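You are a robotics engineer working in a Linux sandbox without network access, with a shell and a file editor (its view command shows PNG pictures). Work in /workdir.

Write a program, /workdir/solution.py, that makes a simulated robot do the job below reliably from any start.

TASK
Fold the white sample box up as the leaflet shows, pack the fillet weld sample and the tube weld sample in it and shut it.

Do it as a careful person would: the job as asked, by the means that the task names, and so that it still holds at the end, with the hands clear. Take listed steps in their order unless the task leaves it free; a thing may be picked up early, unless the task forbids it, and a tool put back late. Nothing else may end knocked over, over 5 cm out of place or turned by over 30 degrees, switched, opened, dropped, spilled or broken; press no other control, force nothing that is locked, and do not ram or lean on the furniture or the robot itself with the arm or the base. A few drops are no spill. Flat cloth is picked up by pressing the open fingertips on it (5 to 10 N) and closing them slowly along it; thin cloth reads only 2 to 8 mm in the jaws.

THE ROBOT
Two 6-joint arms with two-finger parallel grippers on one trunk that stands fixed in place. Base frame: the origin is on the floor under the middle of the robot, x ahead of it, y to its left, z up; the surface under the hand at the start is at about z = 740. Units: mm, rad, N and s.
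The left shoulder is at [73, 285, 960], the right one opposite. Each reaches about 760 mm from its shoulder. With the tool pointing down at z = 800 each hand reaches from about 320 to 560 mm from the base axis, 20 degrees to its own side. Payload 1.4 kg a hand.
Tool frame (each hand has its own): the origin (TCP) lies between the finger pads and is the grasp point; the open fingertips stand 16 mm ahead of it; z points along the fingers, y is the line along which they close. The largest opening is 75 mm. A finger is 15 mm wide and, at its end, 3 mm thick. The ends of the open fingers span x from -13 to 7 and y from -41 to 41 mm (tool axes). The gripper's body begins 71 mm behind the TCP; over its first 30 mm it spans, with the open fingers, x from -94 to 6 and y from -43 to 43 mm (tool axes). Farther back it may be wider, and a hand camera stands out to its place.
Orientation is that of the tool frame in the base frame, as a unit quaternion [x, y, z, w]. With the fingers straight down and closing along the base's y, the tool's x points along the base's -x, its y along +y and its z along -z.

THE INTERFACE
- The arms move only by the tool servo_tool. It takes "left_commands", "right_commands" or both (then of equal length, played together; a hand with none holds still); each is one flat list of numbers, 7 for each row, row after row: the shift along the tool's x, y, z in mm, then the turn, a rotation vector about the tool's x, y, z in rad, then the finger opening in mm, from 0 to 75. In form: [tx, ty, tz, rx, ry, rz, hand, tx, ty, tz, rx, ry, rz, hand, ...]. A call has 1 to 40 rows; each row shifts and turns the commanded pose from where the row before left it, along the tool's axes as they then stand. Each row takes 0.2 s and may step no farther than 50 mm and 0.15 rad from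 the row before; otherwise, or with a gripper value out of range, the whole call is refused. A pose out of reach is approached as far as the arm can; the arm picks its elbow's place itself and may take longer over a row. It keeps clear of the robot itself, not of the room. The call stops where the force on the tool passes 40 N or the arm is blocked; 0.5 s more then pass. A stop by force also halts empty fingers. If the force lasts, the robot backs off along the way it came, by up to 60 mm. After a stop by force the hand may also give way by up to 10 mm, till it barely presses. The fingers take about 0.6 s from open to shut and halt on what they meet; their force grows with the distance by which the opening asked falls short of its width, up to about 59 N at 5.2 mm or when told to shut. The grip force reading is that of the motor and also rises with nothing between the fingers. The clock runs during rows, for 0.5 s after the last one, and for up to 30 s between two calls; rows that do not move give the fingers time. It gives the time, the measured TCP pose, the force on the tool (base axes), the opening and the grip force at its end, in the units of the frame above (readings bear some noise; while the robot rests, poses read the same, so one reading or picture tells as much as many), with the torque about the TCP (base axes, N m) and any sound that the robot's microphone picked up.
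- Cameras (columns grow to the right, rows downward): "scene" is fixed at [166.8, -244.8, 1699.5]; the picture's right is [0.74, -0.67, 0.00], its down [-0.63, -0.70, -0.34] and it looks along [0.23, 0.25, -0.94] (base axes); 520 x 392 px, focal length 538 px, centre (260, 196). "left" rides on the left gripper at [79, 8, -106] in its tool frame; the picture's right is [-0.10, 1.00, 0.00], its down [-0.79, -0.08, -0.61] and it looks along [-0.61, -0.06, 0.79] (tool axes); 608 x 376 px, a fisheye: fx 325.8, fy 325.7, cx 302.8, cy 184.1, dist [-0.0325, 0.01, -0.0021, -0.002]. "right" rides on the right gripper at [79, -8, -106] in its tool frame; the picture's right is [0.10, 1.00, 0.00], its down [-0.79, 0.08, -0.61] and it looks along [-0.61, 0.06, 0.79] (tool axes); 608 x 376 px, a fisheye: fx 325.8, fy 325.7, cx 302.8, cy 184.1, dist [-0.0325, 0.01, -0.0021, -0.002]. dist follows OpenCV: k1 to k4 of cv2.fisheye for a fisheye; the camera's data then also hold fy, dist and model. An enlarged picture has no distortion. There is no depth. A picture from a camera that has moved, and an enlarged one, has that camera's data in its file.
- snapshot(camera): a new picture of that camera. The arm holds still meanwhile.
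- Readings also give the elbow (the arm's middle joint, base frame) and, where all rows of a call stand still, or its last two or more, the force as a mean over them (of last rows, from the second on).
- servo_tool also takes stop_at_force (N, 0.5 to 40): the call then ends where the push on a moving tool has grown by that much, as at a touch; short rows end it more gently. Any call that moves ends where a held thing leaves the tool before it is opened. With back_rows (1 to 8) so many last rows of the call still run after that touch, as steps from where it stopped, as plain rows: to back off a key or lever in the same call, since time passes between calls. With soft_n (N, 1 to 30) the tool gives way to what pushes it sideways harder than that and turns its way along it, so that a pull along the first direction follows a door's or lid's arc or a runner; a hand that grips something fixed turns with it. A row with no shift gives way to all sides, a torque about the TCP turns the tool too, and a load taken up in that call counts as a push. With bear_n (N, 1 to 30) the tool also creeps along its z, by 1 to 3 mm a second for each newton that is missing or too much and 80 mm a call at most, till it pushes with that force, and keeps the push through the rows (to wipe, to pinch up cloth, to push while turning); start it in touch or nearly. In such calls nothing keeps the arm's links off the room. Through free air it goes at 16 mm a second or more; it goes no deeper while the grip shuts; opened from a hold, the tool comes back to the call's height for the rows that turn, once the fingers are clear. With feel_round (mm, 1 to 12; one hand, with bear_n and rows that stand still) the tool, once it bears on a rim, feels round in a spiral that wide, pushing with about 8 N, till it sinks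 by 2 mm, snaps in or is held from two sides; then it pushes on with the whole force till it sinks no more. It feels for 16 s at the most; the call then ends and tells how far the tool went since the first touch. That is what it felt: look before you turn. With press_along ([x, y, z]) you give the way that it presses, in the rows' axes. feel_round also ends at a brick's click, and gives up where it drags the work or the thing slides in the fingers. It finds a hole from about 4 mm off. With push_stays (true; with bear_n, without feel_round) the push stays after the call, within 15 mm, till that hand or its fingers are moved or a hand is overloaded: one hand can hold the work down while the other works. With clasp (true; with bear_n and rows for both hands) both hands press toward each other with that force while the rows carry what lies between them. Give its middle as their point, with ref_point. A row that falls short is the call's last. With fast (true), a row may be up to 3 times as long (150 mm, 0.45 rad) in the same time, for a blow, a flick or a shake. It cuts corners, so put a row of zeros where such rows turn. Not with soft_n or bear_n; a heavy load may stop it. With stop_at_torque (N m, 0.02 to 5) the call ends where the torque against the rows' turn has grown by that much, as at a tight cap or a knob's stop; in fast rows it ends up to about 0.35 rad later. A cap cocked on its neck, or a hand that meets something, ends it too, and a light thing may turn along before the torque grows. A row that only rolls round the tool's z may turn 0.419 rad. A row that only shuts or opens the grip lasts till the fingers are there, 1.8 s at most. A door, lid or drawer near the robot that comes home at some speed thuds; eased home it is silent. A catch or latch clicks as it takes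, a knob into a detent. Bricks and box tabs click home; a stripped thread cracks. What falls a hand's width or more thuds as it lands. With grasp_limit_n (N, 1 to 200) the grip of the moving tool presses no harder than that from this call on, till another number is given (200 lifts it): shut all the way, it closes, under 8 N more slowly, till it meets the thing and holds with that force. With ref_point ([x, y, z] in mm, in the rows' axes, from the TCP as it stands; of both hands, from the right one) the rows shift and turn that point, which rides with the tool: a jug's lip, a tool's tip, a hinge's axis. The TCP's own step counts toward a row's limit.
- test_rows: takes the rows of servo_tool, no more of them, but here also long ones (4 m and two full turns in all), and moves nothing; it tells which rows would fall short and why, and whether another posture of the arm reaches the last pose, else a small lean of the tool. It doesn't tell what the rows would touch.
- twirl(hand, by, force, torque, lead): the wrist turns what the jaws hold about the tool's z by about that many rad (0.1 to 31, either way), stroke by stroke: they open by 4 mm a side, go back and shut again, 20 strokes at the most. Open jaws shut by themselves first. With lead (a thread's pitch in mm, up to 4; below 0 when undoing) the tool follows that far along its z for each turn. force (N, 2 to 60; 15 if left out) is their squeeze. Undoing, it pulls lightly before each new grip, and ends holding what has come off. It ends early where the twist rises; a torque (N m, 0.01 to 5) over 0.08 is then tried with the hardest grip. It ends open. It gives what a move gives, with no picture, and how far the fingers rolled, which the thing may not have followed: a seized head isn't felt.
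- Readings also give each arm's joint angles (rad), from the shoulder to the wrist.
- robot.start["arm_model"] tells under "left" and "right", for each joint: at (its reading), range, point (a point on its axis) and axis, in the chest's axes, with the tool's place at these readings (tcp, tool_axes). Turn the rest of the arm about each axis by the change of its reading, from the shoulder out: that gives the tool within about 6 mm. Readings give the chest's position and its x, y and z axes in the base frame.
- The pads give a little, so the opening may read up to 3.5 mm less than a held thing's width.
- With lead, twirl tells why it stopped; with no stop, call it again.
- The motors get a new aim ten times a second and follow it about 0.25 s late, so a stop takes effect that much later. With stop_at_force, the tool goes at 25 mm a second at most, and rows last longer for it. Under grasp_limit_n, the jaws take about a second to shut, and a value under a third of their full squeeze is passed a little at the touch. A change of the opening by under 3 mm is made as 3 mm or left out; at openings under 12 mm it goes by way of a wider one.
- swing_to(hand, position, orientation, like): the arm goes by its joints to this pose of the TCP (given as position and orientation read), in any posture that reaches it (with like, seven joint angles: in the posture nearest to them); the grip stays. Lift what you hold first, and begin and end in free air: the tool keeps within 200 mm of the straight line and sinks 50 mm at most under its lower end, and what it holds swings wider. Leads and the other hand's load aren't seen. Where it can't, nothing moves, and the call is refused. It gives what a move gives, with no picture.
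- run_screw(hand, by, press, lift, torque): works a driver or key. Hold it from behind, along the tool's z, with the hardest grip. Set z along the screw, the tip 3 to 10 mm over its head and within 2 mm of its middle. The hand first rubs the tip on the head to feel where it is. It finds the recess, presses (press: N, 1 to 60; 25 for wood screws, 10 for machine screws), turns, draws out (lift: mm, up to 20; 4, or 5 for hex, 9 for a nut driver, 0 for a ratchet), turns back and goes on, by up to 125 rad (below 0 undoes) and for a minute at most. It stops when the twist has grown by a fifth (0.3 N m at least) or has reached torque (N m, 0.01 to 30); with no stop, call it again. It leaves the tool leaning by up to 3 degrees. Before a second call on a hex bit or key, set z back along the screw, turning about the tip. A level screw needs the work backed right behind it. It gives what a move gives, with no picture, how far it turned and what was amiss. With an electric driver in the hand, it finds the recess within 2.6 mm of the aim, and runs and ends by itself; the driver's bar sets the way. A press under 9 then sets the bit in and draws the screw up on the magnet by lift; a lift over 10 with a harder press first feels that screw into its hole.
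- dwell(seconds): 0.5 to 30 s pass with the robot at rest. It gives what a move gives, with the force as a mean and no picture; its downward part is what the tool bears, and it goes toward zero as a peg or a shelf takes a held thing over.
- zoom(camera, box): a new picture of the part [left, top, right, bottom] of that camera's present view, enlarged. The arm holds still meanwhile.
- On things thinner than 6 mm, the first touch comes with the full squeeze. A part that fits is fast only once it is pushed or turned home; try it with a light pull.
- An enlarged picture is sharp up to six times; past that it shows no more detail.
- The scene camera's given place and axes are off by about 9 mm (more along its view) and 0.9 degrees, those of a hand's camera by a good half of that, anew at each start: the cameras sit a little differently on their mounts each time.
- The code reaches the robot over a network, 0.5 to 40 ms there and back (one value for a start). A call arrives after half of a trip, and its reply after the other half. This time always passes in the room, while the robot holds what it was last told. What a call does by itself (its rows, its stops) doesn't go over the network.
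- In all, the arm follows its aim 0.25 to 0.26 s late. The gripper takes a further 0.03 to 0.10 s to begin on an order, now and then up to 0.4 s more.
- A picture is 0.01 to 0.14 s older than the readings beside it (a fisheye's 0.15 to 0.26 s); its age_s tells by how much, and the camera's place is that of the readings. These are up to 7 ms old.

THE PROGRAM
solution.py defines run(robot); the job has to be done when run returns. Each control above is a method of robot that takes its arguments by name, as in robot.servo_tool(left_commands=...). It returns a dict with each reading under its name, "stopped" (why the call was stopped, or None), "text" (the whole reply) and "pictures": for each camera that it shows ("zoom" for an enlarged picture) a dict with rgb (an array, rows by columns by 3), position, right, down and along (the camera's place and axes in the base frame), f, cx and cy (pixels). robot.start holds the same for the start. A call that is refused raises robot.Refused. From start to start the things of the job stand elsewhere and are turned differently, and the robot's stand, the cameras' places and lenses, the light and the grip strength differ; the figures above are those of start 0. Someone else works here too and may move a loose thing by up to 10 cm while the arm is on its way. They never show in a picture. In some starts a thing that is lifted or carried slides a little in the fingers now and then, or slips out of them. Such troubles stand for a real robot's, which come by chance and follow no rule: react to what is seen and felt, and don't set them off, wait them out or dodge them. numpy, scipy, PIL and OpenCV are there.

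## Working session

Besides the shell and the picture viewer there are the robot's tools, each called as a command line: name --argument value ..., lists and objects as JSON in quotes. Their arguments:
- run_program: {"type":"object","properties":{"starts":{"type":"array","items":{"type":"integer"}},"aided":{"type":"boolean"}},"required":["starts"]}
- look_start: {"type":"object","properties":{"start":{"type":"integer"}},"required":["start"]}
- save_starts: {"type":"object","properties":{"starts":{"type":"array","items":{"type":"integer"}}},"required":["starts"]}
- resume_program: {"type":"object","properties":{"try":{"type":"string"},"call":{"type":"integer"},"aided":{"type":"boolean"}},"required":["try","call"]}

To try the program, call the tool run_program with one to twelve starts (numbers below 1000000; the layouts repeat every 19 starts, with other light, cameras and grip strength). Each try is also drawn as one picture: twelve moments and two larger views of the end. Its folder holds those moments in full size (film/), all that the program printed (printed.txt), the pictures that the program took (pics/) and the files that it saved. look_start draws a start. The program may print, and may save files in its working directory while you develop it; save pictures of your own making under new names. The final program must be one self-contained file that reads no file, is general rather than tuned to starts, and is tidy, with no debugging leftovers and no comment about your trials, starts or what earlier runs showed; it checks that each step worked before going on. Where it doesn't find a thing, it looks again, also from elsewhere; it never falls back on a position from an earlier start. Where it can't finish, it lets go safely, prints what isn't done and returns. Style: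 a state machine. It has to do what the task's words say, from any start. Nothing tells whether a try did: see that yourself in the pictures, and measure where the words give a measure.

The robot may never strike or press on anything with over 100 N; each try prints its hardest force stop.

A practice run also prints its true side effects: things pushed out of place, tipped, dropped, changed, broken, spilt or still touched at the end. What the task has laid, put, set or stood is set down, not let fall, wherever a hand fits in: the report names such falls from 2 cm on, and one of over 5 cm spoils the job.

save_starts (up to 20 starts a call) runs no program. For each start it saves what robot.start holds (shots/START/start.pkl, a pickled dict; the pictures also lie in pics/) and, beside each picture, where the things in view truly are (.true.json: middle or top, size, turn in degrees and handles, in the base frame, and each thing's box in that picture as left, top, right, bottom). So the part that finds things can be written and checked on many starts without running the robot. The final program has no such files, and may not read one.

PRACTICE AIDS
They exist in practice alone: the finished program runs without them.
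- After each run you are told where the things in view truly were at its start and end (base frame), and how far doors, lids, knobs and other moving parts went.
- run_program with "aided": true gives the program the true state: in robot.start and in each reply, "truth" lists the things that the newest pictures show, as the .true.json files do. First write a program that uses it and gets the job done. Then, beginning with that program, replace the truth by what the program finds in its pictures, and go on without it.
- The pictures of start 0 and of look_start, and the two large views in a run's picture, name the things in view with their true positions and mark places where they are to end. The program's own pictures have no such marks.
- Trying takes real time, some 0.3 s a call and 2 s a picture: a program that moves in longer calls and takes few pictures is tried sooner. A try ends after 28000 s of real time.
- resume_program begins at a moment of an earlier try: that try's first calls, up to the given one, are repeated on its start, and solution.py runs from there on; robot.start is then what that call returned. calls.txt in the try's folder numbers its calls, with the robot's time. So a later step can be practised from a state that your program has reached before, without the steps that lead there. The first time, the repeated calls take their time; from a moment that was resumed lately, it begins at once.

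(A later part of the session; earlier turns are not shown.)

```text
truly, parts that move: white sample box left side turns from 90 (shut) to 0 (open) degrees: -0 at the start, -0 to 150 on the way, 89.5 at the end; white sample box left front ear turns from 90 (shut) to 0 (open) degrees: -0 at the start, -41 to 172 on the way, 89.6 at the end; white sample box front wall turns from 90 (shut) to 0 (open) degrees: -0 at the start, -1.3 to 90.5 on the way, 89.5 at the end; white sample box wall top turns from 90 (shut) to 0 (open) degrees: -0 at the start, -0.2 to 98.2 on the way, 90.4 at the end; white sample box left back ear turns from 90 (shut) to 0 (open) degrees: 0 at the start, -32.4 to 172 on the way, 89.5 at the end; white sample box back wall turns from 90 (shut) to 0 (open) degrees: -0 at the start, -1.2 to 90.4 on the way, 87.9 at the end; white sample box inner wall turns from 90 (shut) to 0 (open) degrees: -0 at the start, -0 to 113.4 on the way, 88.9 at the end; white sample box right side turns from 90 (shut) to 0 (open) degrees: -0 at the start, -0 to 160.5 on the way, 89.9 at the end
The box is folded, packed and shut.

start 105: the program ran to its end; ended at 1249 s after 688 calls; force stops 0; side effects: none; picture: runs/149_start105/film.png
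truly, at the start (base frame, mm): white sample box middle [456.0, 177.0, 741.0], turned 26.0 degrees; fillet weld sample middle [399.0, -90.0, 749.0], turned 151.0 degrees; white sample box inside top [455.0, 178.0, 743.0], turned 26.0 degrees; tube weld sample middle [439.0, -203.0, 751.0], turned -163.0 degrees; white sample box left side middle [361.0, 130.0, 741.0], turned to -0.0 degrees (shut 90.0, open 0.0); white sample box left back ear middle [314.0, 227.0, 741.0], turned to 0.0 degrees (shut 90.0, open 0.0); white sample box back wall middle [407.0, 276.0, 741.0], turned to -0.0 degrees (shut 90.0, open 0.0); white sample box left front ear middle [408.0, 34.0, 741.0], turned to -0.0 degrees (shut 90.0, open 0.0); white sample box front wall middle [504.0, 77.0, 741.0], turned to -0.0 degrees (shut 90.0, open 0.0); white sample box left lid wing middle [274.0, 332.0, 741.0], turned to 0.0 degrees (shut 90.0, open 0.0); white sample box wall top middle [519.0, 48.0, 741.0], turned to -0.0 degrees (shut 90.0, open 0.0); white sample box right side middle [551.0, 223.0, 741.0], turned to -0.0 degrees (shut 90.0, open 0.0); white sample box lid middle [360.0, 371.0, 741.0], turned to 0.0 degrees (shut 90.0, open 0.0); white sample box right back ear middle [503.0, 320.0, 741.0], turned to 0.0 degrees (shut 90.0, open 0.0); white sample box inner wall middle [533.0, 19.0, 741.0], turned to -0.0 degrees (shut 90.0, open 0.0); white sample box right front ear middle [598.0, 126.0, 741.0], turned to -0.0 degrees (shut 90.0, open 0.0)
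truly, at the end (base frame, mm): white sample box wall top middle [424.0, -152.0, 800.0], turned to 89.4 degrees (shut 90.0, open 0.0); white sample box front wall middle [424.0, -155.0, 771.0], turned to 89.5 degrees (shut 90.0, open 0.0); white sample box inner wall middle [424.0, -148.0, 771.0], turned to 89.9 degrees (shut 90.0, open 0.0); white sample box left side middle [346.0, -74.0, 771.0], turned to 90.3 degrees (shut 90.0, open 0.0); white sample box left lid wing middle [352.0, -70.0, 774.0], turned to 93.1 degrees (shut 90.0, open 0.0); white sample box lid middle [422.0, -66.0, 797.0], turned to 94.2 degrees (shut 90.0, open 0.0); white sample box right side middle [498.0, -72.0, 771.0], turned to 91.1 degrees (shut 90.0, open 0.0); white sample box back wall middle [421.0, 9.0, 771.0], turned to 88.0 degrees (shut 90.0, open 0.0); large ball finial middle [396.0, 670.0, 766.0], turned -90.0 degrees; small ball finial middle [466.0, 670.0, 760.0], turned -90.0 degrees
truly, parts that move: white sample box left side turns from 90 (shut) to 0 (open) degrees: -0 at the start, -0 to 161.1 on the way, 90.3 at the end; white sample box left back ear turns from 90 (shut) to 0 (open) degrees: 0 at the start, -76.8 to 172 on the way, 89.5 at the end; white sample box back wall turns from 90 (shut) to 0 (open) degrees: -0 at the start, -1.3 to 90.5 on the way, 88 at the end; white sample box left front ear turns from 90 (shut) to 0 (open) degrees: -0 at the start, -78.1 to 172 on the way, 89.6 at the end; white sample box front wall turns from 90 (shut) to 0 (open) degrees: -0 at the start, -1.3 to 90.5 on the way, 89.5 at the end; white sample box left lid wing turns from 90 (shut) to 0 (open) degrees: 0 at the start, 0 to 172 on the way, 93.1 at the end; white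 sample box wall top turns from 90 (shut) to 0 (open) degrees: -0 at the start, -0.2 to 97.9 on the way, 89.4 at the end; white sample box right side turns from 90 (shut) to 0 (open) degrees: -0 at the start, -0 to 160.4 on the way, 91.1 at the end
The box is folded, packed and shut.

start 106: the program ran to its end; ended at 1215 s after 674 calls; force stops 0; side effects: none; picture: runs/149_start106/film.png
truly, at the start (base frame, mm): white sample box middle [522.0, 235.0, 741.0], turned 25.0 degrees; fillet weld sample middle [391.0, -262.0, 749.0], turned -161.0 degrees; white sample box inside top [521.0, 237.0, 743.0], turned 25.0 degrees; tube weld sample middle [490.0, -171.0, 751.0], turned -103.0 degrees; white sample box left lid wing middle [343.0, 394.0, 741.0], turned to 0.0 degrees (shut 90.0, open 0.0); white sample box lid flap middle [387.0, 522.0, 741.0], turned to 0.0 degrees (shut 90.0, open 0.0); white sample box lid middle [430.0, 431.0, 741.0], turned to 0.0 degrees (shut 90.0, open 0.0); large ball finial middle [446.0, 620.0, 766.0], turned -90.0 degrees; white sample box left back ear middle [381.0, 288.0, 741.0], turned to 0.0 degrees (shut 90.0, open 0.0); white sample box back wall middle [475.0, 336.0, 741.0], turned to -0.0 degrees (shut 90.0, open 0.0); white sample box right lid wing middle [514.0, 474.0, 741.0], turned to 0.0 degrees (shut 90.0, open 0.0); white sample box left front ear middle [472.0, 93.0, 741.0], turned to -0.0 degrees (shut 90.0, open 0.0); large ball finial middle [446.0, 690.0, 766.0], turned -90.0 degrees; small ball finial middle [516.0, 620.0, 760.0], turned -90.0 degrees; white sample box left side middle [426.0, 191.0, 741.0], turned to -0.0 degrees (shut 90.0, open 0.0); white sample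 box right back ear middle [572.0, 378.0, 741.0], turned to 0.0 degrees (shut 90.0, open 0.0)
truly, at the end (base frame, mm): white sample box middle [365.0, -112.0, 741.0], turned -1.0 degrees; white sample box wall top middle [364.0, -190.0, 799.0], turned to 90.5 degrees (shut 90.0, open 0.0); white sample box left front ear middle [317.0, -189.0, 771.0], turned to 89.6 degrees (shut 90.0, open 0.0); white sample box front wall middle [364.0, -194.0, 771.0], turned to 89.5 degrees (shut 90.0, open 0.0); white sample box inner wall middle [364.0, -186.0, 771.0], turned to 88.8 degrees (shut 90.0, open 0.0); white sample box lid flap middle [364.0, -182.0, 771.0], turned to 86.3 degrees (shut 90.0, open 0.0); white sample box left side middle [289.0, -111.0, 771.0], turned to 89.9 degrees (shut 90.0, open 0.0); white sample box left lid wing middle [293.0, -107.0, 775.0], turned to 89.4 degrees (shut 90.0, open 0.0); white sample box lid middle [365.0, -105.0, 797.0], turned to 93.6 degrees (shut 90.0, open 0.0); white sample box right lid wing middle [437.0, -109.0, 775.0], turned to 89.5 degrees (shut 90.0, open 0.0); white sample box right side middle [441.0, -113.0, 771.0], turned to 91.1 degrees (shut 90.0, open 0.0); white sample box left back ear middle [319.0, -33.0, 771.0], turned to 89.5 degrees (shut 90.0, open 0.0); white sample box back wall middle [366.0, -29.0, 771.0], turned to 87.9 degrees (shut 90.0, open 0.0); large ball finial middle [446.0, 620.0, 766.0], turned -90.0 degrees; small ball finial middle [516.0, 620.0, 760.0], turned -90.0 degrees; large ball finial middle [446.0, 690.0, 766.0], turned -90.0 degrees
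truly, parts that move: white sample box left lid wing turns from 90 (shut) to 0 (open) degrees: 0 at the start, 0 to 172 on the way, 89.4 at the end; white sample box lid flap turns from 90 (shut) to 0 (open) degrees: 0 at the start, 0 to 141.3 on the way, 86.3 at the end; white sample box lid turns from 90 (shut) to 0 (open) degrees: 0 at the start, -0.6 to 93.6 on the way, 93.6 at the end; white sample box left back ear turns from 90 (shut) to 0 (open) degrees: 0 at the start, -34.8 to 172 on the way, 89.5 at the end; white sample box back wall turns from 90 (shut) to 0 (open) degrees: -0 at the start, -1.2 to 90.5 on the way, 87.9 at the end; white sample box right lid wing turns from 90 (shut) to 0 (open) degrees: 0 at the start, 0 to 172 on the way, 89.5 at the end; white sample box left front ear turns from 90 (shut) to 0 (open) degrees: -0 at the start, -43.3 to 172 on the way, 89.6 at the end; white sample box left side turns from 90 (shut) to 0 (open) degrees: -0 at the start, -0 to 150.6 on the way, 89.9 at the end
The box is folded, packed and shut.

start 107: the program ran to its end; ended at 1166 s after 642 calls; force stops 0; side effects: none; picture: runs/149_start107/film.png
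truly, at the start (base frame, mm): white sample box middle [295.0, 54.0, 741.0], turned 19.0 degrees; fillet weld sample middle [500.0, -217.0, 749.0], turned 67.0 degrees; white sample box inside top [294.0, 56.0, 743.0], turned 19.0 degrees; tube weld sample middle [545.0, -108.0, 751.0], turned -10.0 degrees; white sample box right back ear middle [359.0, 191.0, 741.0], turned to 0.0 degrees (shut 90.0, open 0.0); white sample box right side middle [395.0, 89.0, 741.0], turned to -0.0 degrees (shut 90.0, open 0.0); white sample box inner wall middle [353.0, -111.0, 741.0], turned to -0.0 degrees (shut 90.0, open 0.0); white sample box back wall middle [259.0, 159.0, 741.0], turned to -0.0 degrees (shut 90.0, open 0.0); white sample box wall top middle [342.0, -81.0, 741.0], turned to -0.0 degrees (shut 90.0, open 0.0); white sample box right lid wing middle [312.0, 293.0, 741.0], turned to 0.0 degrees (shut 90.0, open 0.0); white sample box front wall middle [331.0, -50.0, 741.0], turned to -0.0 degrees (shut 90.0, open 0.0); white sample box left front ear middle [231.0, -82.0, 741.0], turned to -0.0 degrees (shut 90.0, open 0.0); white sample box lid middle [224.0, 259.0, 741.0], turned to -0.0 degrees (shut 90.0, open 0.0); white sample box right front ear middle [430.0, -12.0, 741.0], turned to -0.0 degrees (shut 90.0, open 0.0); white sample box left back ear middle [160.0, 121.0, 741.0], turned to 0.0 degrees (shut 90.0, open 0.0); white sample box left side middle [195.0, 20.0, 741.0], turned to -0.0 degrees (shut 90.0, open 0.0)
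truly, at the end (base frame, mm): white sample box middle [409.0, -146.0, 741.0], turned 2.0 degrees; white sample box wall top middle [411.0, -225.0, 800.0], turned to 88.6 degrees (shut 90.0, open 0.0); white sample box front wall middle [411.0, -228.0, 771.0], turned to 89.5 degrees (shut 90.0, open 0.0); white sample box lid flap middle [411.0, -216.0, 775.0], turned to 87.5 degrees (shut 90.0, open 0.0); white sample box inner wall middle [411.0, -221.0, 771.0], turned to 90.7 degrees (shut 90.0, open 0.0); white sample box left lid wing middle [337.0, -145.0, 777.0], turned to 90.0 degrees (shut 90.0, open 0.0); white sample box left side middle [333.0, -149.0, 771.0], turned to 91.3 degrees (shut 90.0, open 0.0); white sample box lid middle [408.0, -139.0, 799.0], turned to 92.3 degrees (shut 90.0, open 0.0); large ball finial middle [396.0, 570.0, 766.0], turned -90.0 degrees; white sample box right side middle [485.0, -144.0, 771.0], turned to 91.2 degrees (shut 90.0, open 0.0); white sample box left back ear middle [360.0, -69.0, 770.0], turned to 90.0 degrees (shut 90.0, open 0.0); white sample box back wall middle [406.0, -63.0, 771.0], turned to 87.8 degrees (shut 90.0, open 0.0); small ball finial middle [466.0, 570.0, 760.0], turned -90.0 degrees; small ball finial middle [466.0, 640.0, 760.0], turned -90.0 degrees; small ball finial middle [531.0, 605.0, 760.0], turned -90.0 degrees
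truly, parts that move: white sample box right back ear turns from 90 (shut) to 0 (open) degrees: 0 at the start, -77.3 to 172 on the way, 89.9 at the end; white sample box right side turns from 90 (shut) to 0 (open) degrees: -0 at the start, -0 to 160.9 on the way, 91.2 at the end; white sample box inner wall turns from 90 (shut) to 0 (open) degrees: -0 at the start, -0 to 114 on the way, 90.7 at the end; white sample box back wall turns from 90 (shut) to 0 (open) degrees: -0 at the start, -0.9 to 90.5 on the way, 87.8 at the end; white sample box wall top turns from 90 (shut) to 0 (open) degrees: -0 at the start, -0.2 to 97.9 on the way, 88.6 at the end; white sample box right lid wing turns from 90 (shut) to 0 (open) degrees: 0 at the start, 0 to 172 on the way, 90.1 at the end; white sample box front wall turns from 90 (shut) to 0 (open) degrees: -0 at the start, -1.1 to 90.6 on the way, 89.5 at the end; white sample box left front ear turns from 90 (shut) to 0 (open) degrees: -0 at the start, -44.4 to 172 on the way, 89.6 at the end
The box is folded, packed and shut.

start 108: the program ran to its end; ended at 1353 s after 756 calls; force stops 1, the hardest at 40 N; side effects: none; picture: runs/149_start108/film.png
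truly, at the start (base frame, mm): white sample box middle [450.0, 164.0, 741.0], turned -28.0 degrees; fillet weld sample middle [539.0, -214.0, 749.0], turned 129.0 degrees; white sample box inside top [451.0, 166.0, 743.0], turned -28.0 degrees; tube weld sample middle [302.0, -114.0, 751.0], turned 162.0 degrees; white sample box inner wall middle [367.0, 10.0, 741.0], turned to -0.0 degrees (shut 90.0, open 0.0); white sample box left front ear middle [306.0, 120.0, 741.0], turned to -0.0 degrees (shut 90.0, open 0.0); white sample box left side middle [357.0, 214.0, 741.0], turned to -0.0 degrees (shut 90.0, open 0.0); white sample box wall top middle [382.0, 38.0, 741.0], turned to -0.0 degrees (shut 90.0, open 0.0); white sample box front wall middle [397.0, 67.0, 741.0], turned to -0.0 degrees (shut 90.0, open 0.0); white sample box left back ear middle [409.0, 309.0, 741.0], turned to 0.0 degrees (shut 90.0, open 0.0); white sample box right front ear middle [492.0, 19.0, 741.0], turned to -0.0 degrees (shut 90.0, open 0.0); white sample box back wall middle [503.0, 261.0, 741.0], turned to -0.0 degrees (shut 90.0, open 0.0); white sample box right side middle [543.0, 114.0, 741.0], turned to -0.0 degrees (shut 90.0, open 0.0); white sample box left lid wing middle [472.0, 402.0, 741.0], turned to 0.0 degrees (shut 90.0, open 0.0); white sample box right back ear middle [594.0, 208.0, 741.0], turned to 0.0 degrees (shut 90.0, open 0.0); white sample box lid middle [553.0, 354.0, 741.0], turned to 0.0 degrees (shut 90.0, open 0.0)
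truly, at the end (base frame, mm): white sample box wall top middle [434.0, -185.0, 800.0], turned to 86.5 degrees (shut 90.0, open 0.0); white sample box front wall middle [434.0, -189.0, 771.0], turned to 89.5 degrees (shut 90.0, open 0.0); white sample box lid flap middle [433.0, -177.0, 775.0], turned to 87.5 degrees (shut 90.0, open 0.0); white sample box inner wall middle [434.0, -181.0, 771.0], turned to 92.8 degrees (shut 90.0, open 0.0); white sample box left side middle [350.0, -114.0, 771.0], turned to 89.3 degrees (shut 90.0, open 0.0); white sample box left lid wing middle [354.0, -110.0, 777.0], turned to 89.2 degrees (shut 90.0, open 0.0); white sample box lid middle [426.0, -100.0, 799.0], turned to 92.4 degrees (shut 90.0, open 0.0); white sample box right lid wing middle [498.0, -96.0, 777.0], turned to 90.5 degrees (shut 90.0, open 0.0); white sample box right side middle [503.0, -100.0, 771.0], turned to 89.9 degrees (shut 90.0, open 0.0); white sample box back wall middle [419.0, -25.0, 771.0], turned to 87.8 degrees (shut 90.0, open 0.0); large ball finial middle [446.0, 670.0, 766.0], turned -90.0 degrees
truly, parts that move: white sample box inner wall turns from 90 (shut) to 0 (open) degrees: -0 at the start, -0.7 to 109.8 on the way, 92.8 at the end; white sample box left front ear turns from 90 (shut) to 0 (open) degrees: -0 at the start, -71.1 to 172 on the way, 89.6 at the end; white sample box left side turns from 90 (shut) to 0 (open) degrees: -0 at the start, -0 to 159.4 on the way, 89.3 at the end; white sample box wall top turns from 90 (shut) to 0 (open) degrees: -0 at the start, -0.7 to 97.2 on the way, 86.5 at the end; white sample box front wall turns from 90 (shut) to 0 (open) degrees: -0 at the start, -0 to 90.5 on the way, 89.5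 at the end; white sample box left back ear turns from 90 (shut) to 0 (open) degrees: 0 at the start, -71.1 to 172 on the way, 89.5 at the end; white sample box right front ear turns from 90 (shut) to 0 (open) degrees: -0 at the start, -75.6 to 172 on the way, 89.6 at the end; white sample box back wall turns from 90 (shut) to 0 (open) degrees: -0 at the start, -0.6 to 90.5 on the way, 87.8 at the end
The box is folded, packed and shut.

start 109: the program ran to its end; ended at 1413 s after 759 calls; force stops 1, the hardest at 40 N; side effects: none; picture: runs/149_start109/film.png
truly, at the start (base frame, mm): white sample box middle [320.0, 123.0, 741.0], turned 47.0 degrees; fillet weld sample middle [470.0, -144.0, 749.0], turned 115.0 degrees; white sample box inside top [319.0, 124.0, 743.0], turned 47.0 degrees; tube weld sample middle [522.0, -62.0, 751.0], turned 93.0 degrees; white sample box back wall middle [239.0, 198.0, 741.0], turned to -0.0 degrees (shut 90.0, open 0.0); white sample box right side middle [392.0, 200.0, 741.0], turned to -0.0 degrees (shut 90.0, open 0.0); white sample box left side middle [249.0, 45.0, 741.0], turned to -0.0 degrees (shut 90.0, open 0.0); white sample box right back ear middle [313.0, 273.0, 741.0], turned to 0.0 degrees (shut 90.0, open 0.0); white sample box left back ear middle [170.0, 119.0, 741.0], turned to 0.0 degrees (shut 90.0, open 0.0); white sample box front wall middle [402.0, 48.0, 741.0], turned to -0.0 degrees (shut 90.0, open 0.0); white sample box right front ear middle [471.0, 127.0, 741.0], turned to -0.0 degrees (shut 90.0, open 0.0); white sample box wall top middle [425.0, 26.0, 741.0], turned to -0.0 degrees (shut 90.0, open 0.0); white sample box left front ear middle [328.0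, -28.0, 741.0], turned to -0.0 degrees (shut 90.0, open 0.0); white sample box lid middle [162.0, 270.0, 741.0], turned to 0.0 degrees (shut 90.0, open 0.0); white sample box right lid wing middle [223.0, 342.0, 741.0], turned to 0.0 degrees (shut 90.0, open 0.0); white sample box inner wall middle [449.0, 4.0, 741.0], turned to -0.0 degrees (shut 90.0, open 0.0)
truly, at the end (base frame, mm): leaflet middle [454.0, 464.0, 873.0], turned -56.0 degrees; white sample box wall top middle [452.0, -187.0, 800.0], turned to 81.8 degrees (shut 90.0, open 0.0); white sample box front wall middle [453.0, -190.0, 771.0], turned to 89.6 degrees (shut 90.0, open 0.0); white sample box left side middle [359.0, -128.0, 771.0], turned to 89.3 degrees (shut 90.0, open 0.0); white sample box left lid wing middle [363.0, -124.0, 777.0], turned to 89.3 degrees (shut 90.0, open 0.0); white sample box lid flap middle [451.0, -179.0, 775.0], turned to 87.6 degrees (shut 90.0, open 0.0); white sample box inner wall middle [452.0, -183.0, 772.0], turned to 97.4 degrees (shut 90.0, open 0.0); white sample box lid middle [433.0, -104.0, 799.0], turned to 92.3 degrees (shut 90.0, open 0.0); white sample box left back ear middle [370.0, -45.0, 771.0], turned to 89.7 degrees (shut 90.0, open 0.0); white sample box right side middle [509.0, -93.0, 771.0], turned to 89.3 degrees (shut 90.0, open 0.0); white sample box back wall middle [415.0, -30.0, 771.0], turned to 87.8 degrees (shut 90.0, open 0.0); small ball finial middle [-3.0, 591.0, 760.0], turned -45.0 degrees
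truly, parts that move: white sample box back wall turns from 90 (shut) to 0 (open) degrees: -0 at the start, -13.3 to 90.4 on the way, 87.8 at the end; white sample box right side turns from 90 (shut) to 0 (open) degrees: -0 at the start, -0 to 159.5 on the way, 89.3 at the end; white sample box left side turns from 90 (shut) to 0 (open) degrees: -0 at the start, -0 to 150 on the way, 89.3 at the end; white sample box right back ear turns from 90 (shut) to 0 (open) degrees: 0 at the start, -71.5 to 172 on the way, 89.7 at the end; white sample box left back ear turns from 90 (shut) to 0 (open) degrees: 0 at the start, -41 to 172 on the way, 89.7 at the end; white sample box front wall turns from 90 (shut) to 0 (open) degrees: -0 at the start, -0.1 to 90.6 on the way, 89.6 at the end; white sample box right front ear turns from 90 (shut) to 0 (open) degrees: -0 at the start, -71.5 to 172 on the way, 89.6 at the end; white sample box wall top turns from 90 (shut) to 0 (open) degrees: -0 at the start, -0 to 97.4 on the way, 81.8 at the end
The box is folded, packed and shut.

start 110: the program ran to its end; ended at 1323 s after 748 calls; force stops 0; side effects: none; picture: runs/149_start110/film.png
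truly, at the start (base frame, mm): white sample box middle [432.0, 170.0, 741.0], turned -17.0 degrees; fillet weld sample middle [362.0, -130.0, 749.0], turned -110.0 degrees; white sample box inside top [432.0, 172.0, 743.0], turned -17.0 degrees; tube weld sample middle [561.0, -171.0, 751.0], turned 179.0 degrees; white sample box left front ear middle [300.0, 98.0, 741.0], turned to -0.0 degrees (shut 90.0, open 0.0); white sample box left side middle [331.0, 201.0, 741.0], turned to -0.0 degrees (shut 90.0, open 0.0); white sample box front wall middle [400.0, 64.0, 741.0], turned to -0.0 degrees (shut 90.0, open 0.0); white sample box wall top middle [390.0, 33.0, 741.0], turned to -0.0 degrees (shut 90.0, open 0.0); white sample box inner wall middle [381.0, 3.0, 741.0], turned to -0.0 degrees (shut 90.0, open 0.0); white sample box left back ear middle [362.0, 304.0, 741.0], turned to 0.0 degrees (shut 90.0, open 0.0); white sample box right front ear middle [502.0, 37.0, 741.0], turned to -0.0 degrees (shut 90.0, open 0.0); white sample box back wall middle [464.0, 276.0, 741.0], turned to -0.0 degrees (shut 90.0, open 0.0); white sample box right side middle [533.0, 139.0, 741.0], turned to -0.0 degrees (shut 90.0, open 0.0); white sample box right back ear middle [564.0, 242.0, 741.0], turned to 0.0 degrees (shut 90.0, open 0.0); white sample box left lid wing middle [406.0, 408.0, 741.0], turned to 0.0 degrees (shut 90.0, open 0.0); white sample box lid middle [495.0, 377.0, 741.0], turned to 0.0 degrees (shut 90.0, open 0.0)
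truly, at the end (base frame, mm): white sample box middle [431.0, -99.0, 741.0], turned 9.0 degrees; white sample box wall top middle [444.0, -176.0, 800.0], turned to 88.2 degrees (shut 90.0, open 0.0); white sample box front wall middle [444.0, -179.0, 771.0], turned to 89.5 degrees (shut 90.0, open 0.0); white sample box inner wall middle [443.0, -172.0, 771.0], turned to 91.1 degrees (shut 90.0, open 0.0); white sample box lid flap middle [442.0, -168.0, 773.0], turned to 86.9 degrees (shut 90.0, open 0.0); white sample box left side middle [356.0, -110.0, 771.0], turned to 89.6 degrees (shut 90.0, open 0.0); white sample box left lid wing middle [360.0, -106.0, 776.0], turned to 90.9 degrees (shut 90.0, open 0.0); white sample box lid middle [430.0, -92.0, 798.0], turned to 93.0 degrees (shut 90.0, open 0.0); white sample box left back ear middle [373.0, -28.0, 771.0], turned to 89.5 degrees (shut 90.0, open 0.0); white sample box right side middle [507.0, -87.0, 771.0], turned to 89.8 degrees (shut 90.0, open 0.0); white sample box back wall middle [419.0, -17.0, 771.0], turned to 87.9 degrees (shut 90.0, open 0.0); small ball finial middle [466.0, 670.0, 760.0], turned -90.0 degrees
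truly, parts that move: white sample box left front ear turns from 90 (shut) to 0 (open) degrees: -0 at the start, -46.3 to 172 on the way, 89.6 at the end; white sample box left side turns from 90 (shut) to 0 (open) degrees: -0 at the start, -0 to 151.4 on the way, 89.6 at the end; white sample box front wall turns from 90 (shut) to 0 (open) degrees: -0 at the start, -0.4 to 90.5 on the way, 89.5 at the end; white sample box wall top turns from 90 (shut) to 0 (open) degrees: -0 at the start, -0.9 to 97.4 on the way, 88.2 at the end; white sample box inner wall turns from 90 (shut) to 0 (open) degrees: -0 at the start, -0.6 to 113.7 on the way, 91.1 at the end; white sample box left back ear turns from 90 (shut) to 0 (open) degrees: 0 at the start, -36.7 to 172 on the way, 89.5 at the end; white sample box right front ear turns from 90 (shut) to 0 (open) degrees: -0 at the start, -73.6 to 172 on the way, 89.6 at the end; white sample box back wall turns from 90 (shut) to 0 (open) degrees: -0 at the start, -1.8 to 90.5 on the way, 87.9 at the end
The box is folded, packed and shut.

start 111: the program ran to its end; ended at 1350 s after 731 calls; force stops 0; side effects: none; picture: runs/149_start111/film.png
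truly, at the start (base frame, mm): white sample box middle [273.0, 34.0, 741.0], turned 1.0 degrees; fillet weld sample middle [423.0, -137.0, 749.0], turned 90.0 degrees; white sample box inside top [273.0, 35.0, 743.0], turned 1.0 degrees; tube weld sample middle [556.0, -212.0, 751.0], turned 86.0 degrees; white sample box back wall middle [271.0, 144.0, 741.0], turned to -0.0 degrees (shut 90.0, open 0.0); white sample box right back ear middle [377.0, 143.0, 741.0], turned to 0.0 degrees (shut 90.0, open 0.0); white sample box right side middle [379.0, 35.0, 741.0], turned to -0.0 degrees (shut 90.0, open 0.0); white sample box left back ear middle [166.0, 139.0, 741.0], turned to 0.0 degrees (shut 90.0, open 0.0); white sample box lid middle [270.0, 250.0, 741.0], turned to 0.0 degrees (shut 90.0, open 0.0); white sample box left side middle [168.0, 32.0, 741.0], turned to -0.0 degrees (shut 90.0, open 0.0); white sample box right lid wing middle [364.0, 255.0, 741.0], turned to 0.0 degrees (shut 90.0, open 0.0); white sample box front wall middle [275.0, -77.0, 741.0], turned to -0.0 degrees (shut 90.0, open 0.0); white sample box right front ear middle [381.0, -72.0, 741.0], turned to -0.0 degrees (shut 90.0, open 0.0); white sample box inner wall middle [276.0, -142.0, 741.0], turned to -0.0 degrees (shut 90.0, open 0.0); white sample box wall top middle [276.0, -110.0, 741.0], turned to -0.0 degrees (shut 90.0, open 0.0); white sample box left lid wing middle [175.0, 252.0, 741.0], turned to 0.0 degrees (shut 90.0, open 0.0)
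truly, at the end (base frame, mm): white sample box wall top middle [420.0, -240.0, 800.0], turned to 88.9 degrees (shut 90.0, open 0.0); white sample box front wall middle [420.0, -244.0, 771.0], turned to 89.5 degrees (shut 90.0, open 0.0); white sample box inner wall middle [420.0, -237.0, 771.0], turned to 90.3 degrees (shut 90.0, open 0.0); white sample box lid flap middle [420.0, -232.0, 769.0], turned to 85.3 degrees (shut 90.0, open 0.0); white sample box left side middle [342.0, -164.0, 771.0], turned to 90.4 degrees (shut 90.0, open 0.0); white sample box left lid wing middle [346.0, -159.0, 774.0], turned to 90.1 degrees (shut 90.0, open 0.0); white sample box lid middle [418.0, -155.0, 796.0], turned to 94.5 degrees (shut 90.0, open 0.0); white sample box right side middle [494.0, -160.0, 771.0], turned to 91.3 degrees (shut 90.0, open 0.0); white sample box back wall middle [416.0, -79.0, 771.0], turned to 88.0 degrees (shut 90.0, open 0.0); large ball finial middle [396.0, 620.0, 766.0], turned -90.0 degrees; small ball finial middle [466.0, 620.0, 760.0], turned -90.0 degrees; small ball finial middle [466.0, 690.0, 760.0], turned -90.0 degrees
truly, parts that move: white sample box back wall turns from 90 (shut) to 0 (open) degrees: -0 at the start, -2.1 to 90.4 on the way, 88 at the end; white sample box right back ear turns from 90 (shut) to 0 (open) degrees: 0 at the start, -75.1 to 172 on the way, 89.9 at the end; white sample box right side turns from 90 (shut) to 0 (open) degrees: -0 at the start, -0 to 160.3 on the way, 91.3 at the end; white sample box left back ear turns from 90 (shut) to 0 (open) degrees: 0 at the start, -71.2 to 172 on the way, 89.7 at the end; white sample box lid turns from 90 (shut) to 0 (open) degrees: 0 at the start, -0.2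 to 94.5 on the way, 94.5 at the end; white sample box left side turns from 90 (shut) to 0 (open) degrees: -0 at the start, -0 to 160.2 on the way, 90.4 at the end; white sample box right lid wing turns from 90 (shut) to 0 (open) degrees: 0 at the start, 0 to 172 on the way, 90.3 at the end; white sample box front wall turns from 90 (shut) to 0 (open) degrees: -0 at the start, -0.2 to 90.5 on the way, 89.5 at the end
The box is folded, packed and shut.
```

View /workdir/runs/149_start103/film.png

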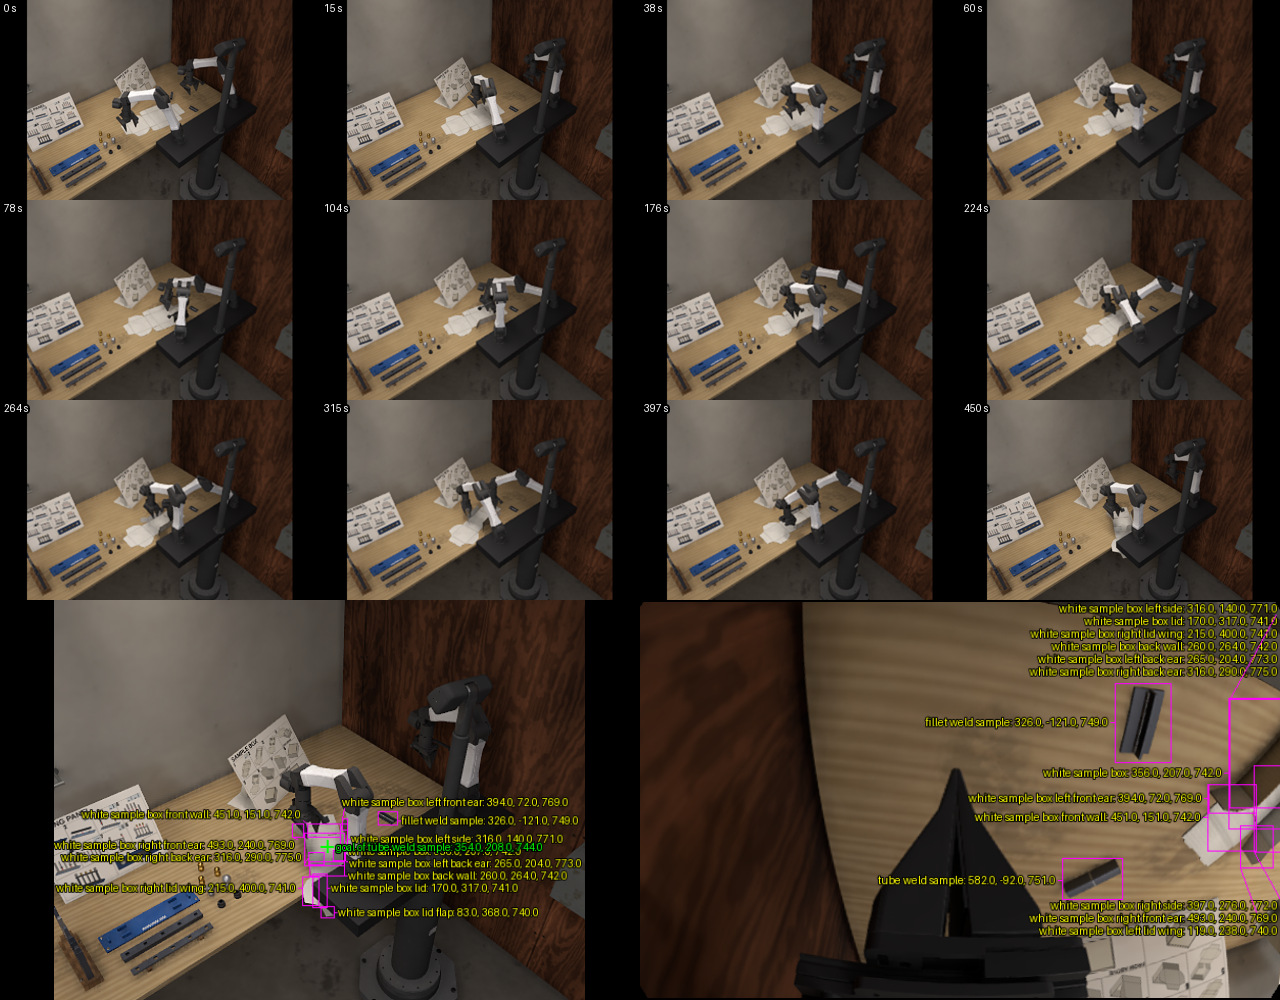

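View /workdir/runs/149_start111/film.png

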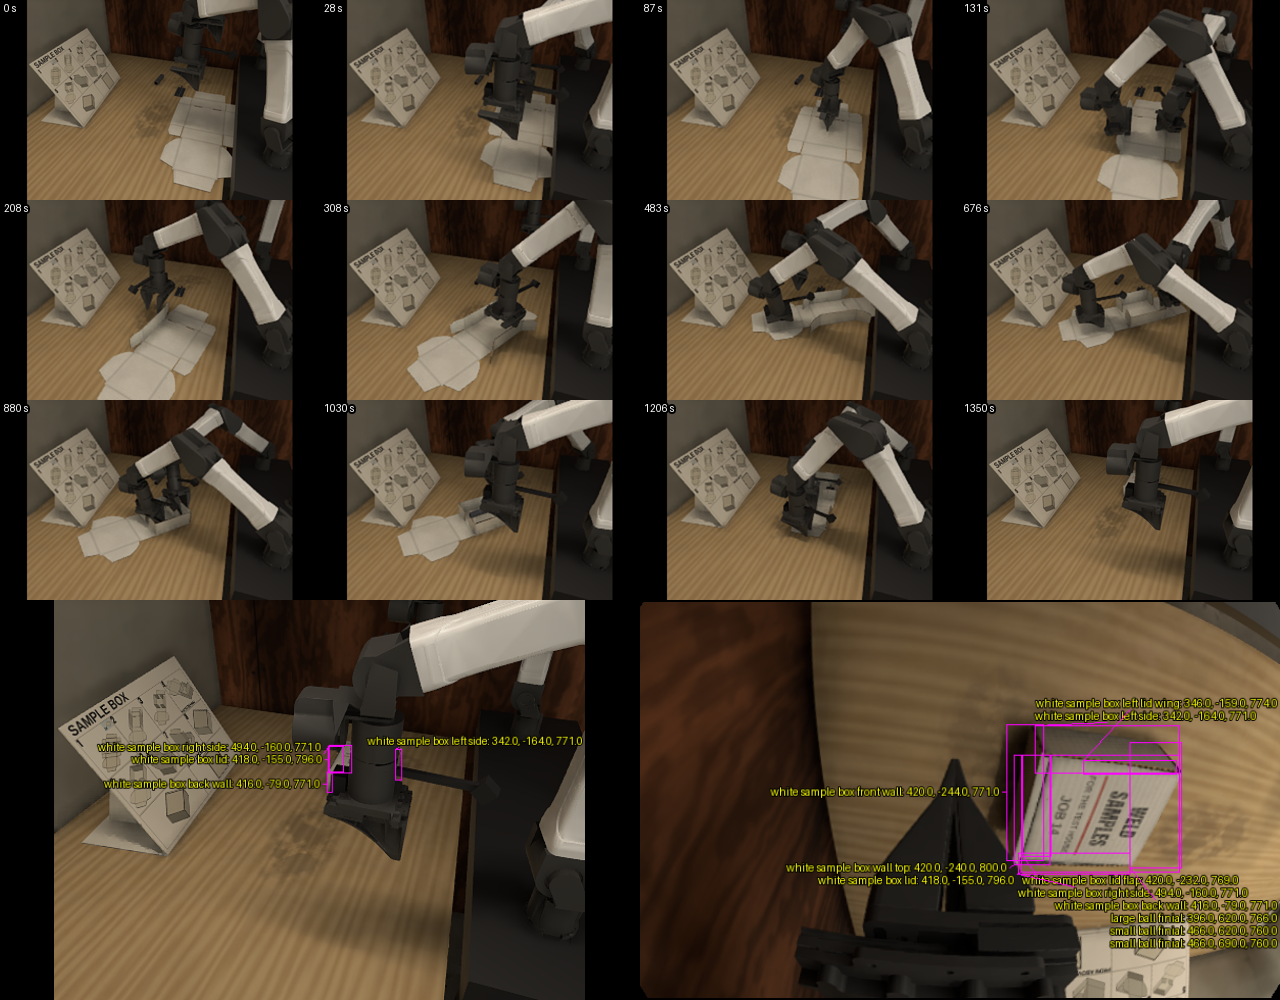

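```bash
cd /workdir; cat runs/149_start103/printed.txt; cat src/k_task.py
```

```text
Not done: folding the box, packing the samples, shutting the lid; turn ear failed (the arms have no room at the front ear+).


# ---- The job.

MOST_TRIES = collections.defaultdict(lambda: 8, survey=7, inspect=150, fold=12, pack=14)
MOST_MISHAPS = 5  # In a row.


class Task:
    """The state machine: each state is a method, and the next one follows from what was last seen."""

    def __init__(self, crew):
        self.crew, self.world, self.rig = crew, crew.world, crew.rig
        self.tries, self.put_off = collections.Counter(), set()
        self.clicked, self.locked, self.checked, self.failed_carries, self.in_the_way = False, False, False, 0, []

    def next_state(self):
        if not self.world.found:
            return self.survey,
        if self.clicked:
            return self.check_front,
        if self.world.unclear:
            return self.inspect,
        due = self.due()
        return next((state for state in due if state not in self.put_off), (self.survey,)) if due else None

    def due(self):
        """The states that could come next, in the leaflet's order."""
        world, angles = self.world, self.world.angles
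        turned = angles['back'] + angles['lid']
        if turned > 172:
            return [] if self.checked else [(self.check_lid,)]
        if turned > 30:
            return [(self.spread, side) for side in self.in_the_way] + [(self.shut_lid,)]
        if sides := self.sides_due():
            return sides
        ears = self.ears_due()
        if not self.locked:
            return ears + self.front_due() * all(state[1] in BACK_EARS for state in ears)
        if len(world.packed) < len(KINDS):
            return ears + [(self.pack,) if world.loose else (self.survey,)]
        return ears + self.flaps_due() or [(self.raise_lid,) if lid_corner(angles)[2] < 22 else (self.shut_lid,)]

    def sides_due(self):
        angles, states = self.world.angles, []
        for side in SIDES:
            bare = max(angles[ear] for ear in side.panels[1:]) < 20
            if angles[side.crease] < (88 - 2 * self.tries[self.fold_side, side] if bare else 65):
                states.append((self.fold_side, side))
        return states

    def ears_due(self):
        angles, states = self.world.angles, []
        for ear in BACK_EARS + FRONT_EARS * (not self.locked):
            if angles[ear.name] < 42:
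                states.append((self.turn_ear, ear))
            elif angles[ear.name] < 87 - self.tries[self.squash_ear, ear]:
                states.append((self.squash_ear, ear))
        return states

    def front_due(self):
        angles = self.world.angles
        if angles['front'] < 15:
            return [(self.fold, FRONT)]
        return [(self.nudge, side) for side in SIDES if angles[side.crease] < 85
                and self.tries[self.nudge, side] <= self.tries[self.roll_front,]] + [(self.roll_front,)]

    def flaps_due(self):
        """A wing passes its side wall by little more than a millimetre, so it has to stand square."""
        angles, states = self.world.angles, []
        for wing in WINGS:
            if angles[wing.crease] < 75:
                states.append((self.fold, wing))
            elif angles[wing.crease] < 89.2 - 0.8 * self.tries[self.square, wing] and not self.tries[self.raise_lid,]:
                states.append((self.square, wing))
        if angles[TUCK.crease] < 60 - 2 * self.tries[self.fold, TUCK]:
            states.append((self.fold, TUCK))
        return states

    def survey(self):
        """Looks the table over with the fixed camera and with both hands, and the box from near by."""
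        crew, world = self.crew, self.world
        crew.release()
        if self.tries[self.survey,] > 1 and not world.found:
            world.nudged(60.0, 20.0)
        for hand in HANDS:
            crew.withdraw(hand)
        self.glance('scene')
        for hand in HANDS:
            for T in LOOKOUTS[hand]:
                rows = crew.route(hand, T, 75.0)[1]
                if rows:
                    crew.follow(hand, rows)
                    self.glance(hand)
            if world.found:
                any(crew.looks(hand, here=False))
            self.glance('scene')
            crew.withdraw(hand)
        world.table.wall_in(np.array([ROOT * [1, SIDE[hand], 1] for hand in HANDS] + [T[:3, 3] for T in STANDBY.values()]))

    def glance(self, camera):
        self.world.look(camera)
        if self.world.found:
            self.world.spot(camera, survey=True)

    def inspect(self):
        self.crew.inspect(self.crew.worker)
        if self.world.loose:
            self.world.spot(self.crew.worker)

    def fold(self, flap):
        start = self.world.angles[flap.crease]
        if math.radians(start) * flap.places[0][1] < 12:
            done = lift(self.crew, flap.lift_job())
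        else:
            done = push(self.crew, flap.push_job(start))
        self.world.expect(flap.crease, rest_after(flap.top) if done else start, 30.0)
        if flap is FRONT:
            for crease in ('top', 'inner'):
                self.world.bent(crease, 2.0)
        elif flap.crease in LID_PANELS:  # The other hand has pressed the lid flat.
            for crease in LID_PANELS[:2]:
                self.world.expect(crease, 0.0, 0.3 + abs(self.world.angles[crease]) / 2)
        return done

    def fold_side(self, side):
        if self.fold(side):
            for ear in side.panels[1:]:
                self.world.expect(ear, -25.0, 20.0)

    def square(self, wing):
        self.fold(wing)

    def spread(self, side):
        self.in_the_way.remove(side)
        play(self.crew, side.spread_job())
        self.world.bent(side.crease, 1.0)

    def nudge(self, side):
        play(self.crew, side.nudge_job(self.world.angles[side.crease]))
        self.world.bent(side.crease, 4.0)

    def turn_ear(self, ear):
        play(self.crew, ear.turn_job(self.world.angles))
        self.world.expect(ear.name, 60.0, 30.0)
        self.world.bent(ear.wall, 3.0)

    def squash_ear(self, ear):
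        squash(self.crew, ear.squash_job(self.world.angles))
        self.world.expect(ear.name, 90.0, 30.0)
        self.world.bent(ear.wall, 3.0)

    def roll_front(self):
        crew, angles = self.crew, self.world.angles
        stroke = crew.prepare(roll_job(angles['front'], angles['top'] + angles['inner']))
        try:
            roll(crew, stroke)
        finally:
            self.clicked, crew.worked = self.rig.clicks >= TABS, []
            self.expect_front(self.clicked)

    def check_front(self):
        """Tabs that have clicked may spring out once the box is let go: two looks have to agree on whether the wall leans out."""
        crew, world, leans = self.crew, self.world, []
        crew.release()
        belief = world.belief
        for _ in crew.looks(crew.worker, apply(world.box, FRONT.place(0, SPRUNG[0], 45)), here=False):
            world.belief = belief  # A fit would slide the whole box to suit a wall that leans.
            leans.append(world.sticks_out(crew.worker, dict(zip(ROLL, SPRUNG))))
            if 2 in (leans.count(True), leans.count(False)):
                break
        self.clicked, self.locked = False, leans.count(True) <= leans.count(False)
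        self.expect_front(self.locked)

    def expect_front(self, locked):
        for crease, angle in zip(ROLL, LOCKED if locked else SPRUNG):
            self.world.expect(crease, angle, 1.5 if locked else 30.0)
        for side in SIDES:
            self.world.expect(side.crease, *(89.5, 0.5) if locked else (None, 4.0))

    def pack(self):
        crew, world = self.crew, self.world
        crew.release()
        thing = min(world.loose[:len(KINDS) - len(world.packed)], key=lambda thing: KINDS.index(thing.kind))
        if world.in_box(thing):
            return self.stow(thing)
        plan = plan_carry(crew, thing)
        if (not plan or self.failed_carries > 1) and (place := packing_place(crew, thing)) is not None:
            self.failed_carries = 0
            crew.shunt(place)
        elif plan:
            self.fetch(thing, plan)
        else:
            raise NoRoom(f'no hand can pack the {thing.kind.name}')

    def stow(self, thing):
        """Makes sure of a sample that has slipped from the fingers into the box, and slides it clear of the walls."""
        crew, world = self.crew, self.world
        seen = sight(crew, crew.nearer_hand(), thing)
        world.loose = [other for other in world.loose if not world.in_box(other)]
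        if seen and world.in_box(seen) and not world.counted(seen):
            inside = seen.moved(inv(world.box))
            if np.linalg.norm(crowding(inside)) < 1 or self.tries[self.pack,] == MOST_TRIES['pack']:
                world.packed.append(inside)
            else:
                play(crew, slide_job(inside))
                crew.release()
                seek(crew, crew.worker, world.box[:3, 3])

    def fetch(self, thing, plan):
        crew, world, hand = self.crew, self.world, plan.hand
        crew.withdraw(OTHER[hand])
        crew.travel(hand, hovering(thing.T @ plan.pick, SIGHT_HEIGHT), PICK_OPENING)
        there, seen = self.rig.goal[hand], sight(crew, hand, thing)
        if seen and np.linalg.norm(Sample(thing.kind, seen.T).points() - thing.points(), axis=1).max() > 25:
            return
        world.loose = [other for other in world.loose if other.distance(seen or thing) > 1]
        if seen is None:
            return
        if self.rig.goal[hand] is not there:
            crew.travel(hand, hovering(seen.T @ plan.pick, SIGHT_HEIGHT), PICK_OPENING)
        self.failed_carries += 1
        if carry(crew, seen, plan):
            self.failed_carries = 0
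            world.packed.append(Sample(seen.kind, plan.berth))
            lying = sight(crew, hand, world.packed[-1].moved(world.box))
            if lying and lying.distance(world.packed[-1].moved(world.box)) < 40:
                world.packed[-1].T = inv(world.box) @ lying.T
        else:
            seek(crew, hand, world.tool(hand)[:3, 3] * [1, 1, 0] + TABLE * UP)

    def raise_lid(self):
        lift(self.crew, raise_job())
        for crease in ('back', 'lid'):
            self.world.expect(crease, 5.0, 30.0)

    def shut_lid(self):
        crew, world = self.crew, self.world
        world.gaping, flap = False, world.angles['flap']
        inside = shut(crew, close_job(world.angles['back'], world.angles['lid']))
        self.in_the_way = [] if inside else list(SIDES)
        for crease in LID_PANELS[2:]:
            world.expect(crease, 88.0 if inside else world.angles[crease], 1.5)
        world.nudged(10.0, 3.0)
        for crease in ('back', 'lid'):
            world.expect(crease, 90.0 if inside else 50.0, 100.0)
        for hand in (crew.worker, OTHER[crew.worker]):
            crew.withdraw(hand)
        world.look('scene')
        self.inspect()
        if world.angles['back'] + world.angles['lid'] < 140:
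            world.expect('flap', flap, 10.0)

    def check_lid(self):
        """Looks down on the box from two places: an open one has much the same outline, but shows the samples."""
        crew, world, clear = self.crew, self.world, 0
        crew.worker = crew.nearer_hand()
        for fits in crew.looks(crew.worker, apply(world.box, RIM * UP), here=False):
            if any(world.in_box(thing) for thing in world.spot(crew.worker)):
                world.gaping = True
                for crease in ('back', 'lid'):
                    world.expect(crease, 20.0, 100.0)
                break
            if (clear := clear + fits) == 2:
                break
        self.checked = clear > 0 and not world.gaping and world.angles['back'] + world.angles['lid'] > 172

    def undone(self):
        parts = (('folding the box', self.locked), ('packing the samples', len(self.world.packed) == len(KINDS)),
                 ('shutting the lid', self.checked))
        return [part for part, done in parts if not done]

    def run(self):
        """Goes from state to state; returns what kept it from finishing, or None."""
        mishaps = []
        while state := self.next_state():
            action, *things = state
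            name = action.__name__
            self.tries[state] += 1
            if self.tries[state] > MOST_TRIES[name] or len(mishaps) > MOST_MISHAPS:
                return f'{name.replace("_", " ")} failed' + ''.join(f' ({mishap})' for mishap in mishaps[-1:])
            try:
                action(*things)
                self.crew.worked = []
                if name != 'inspect':
                    mishaps, self.put_off = [], set()
            except NoRoom as trouble:
                mishaps.append(trouble)
                self.tries[state] -= 1
                self.put_off.add(state)
            except Exception as trouble:  # A move was stopped or refused, or could not be worked out.
                mishaps.append(trouble)
                self.crew.back_off()
        return None
```

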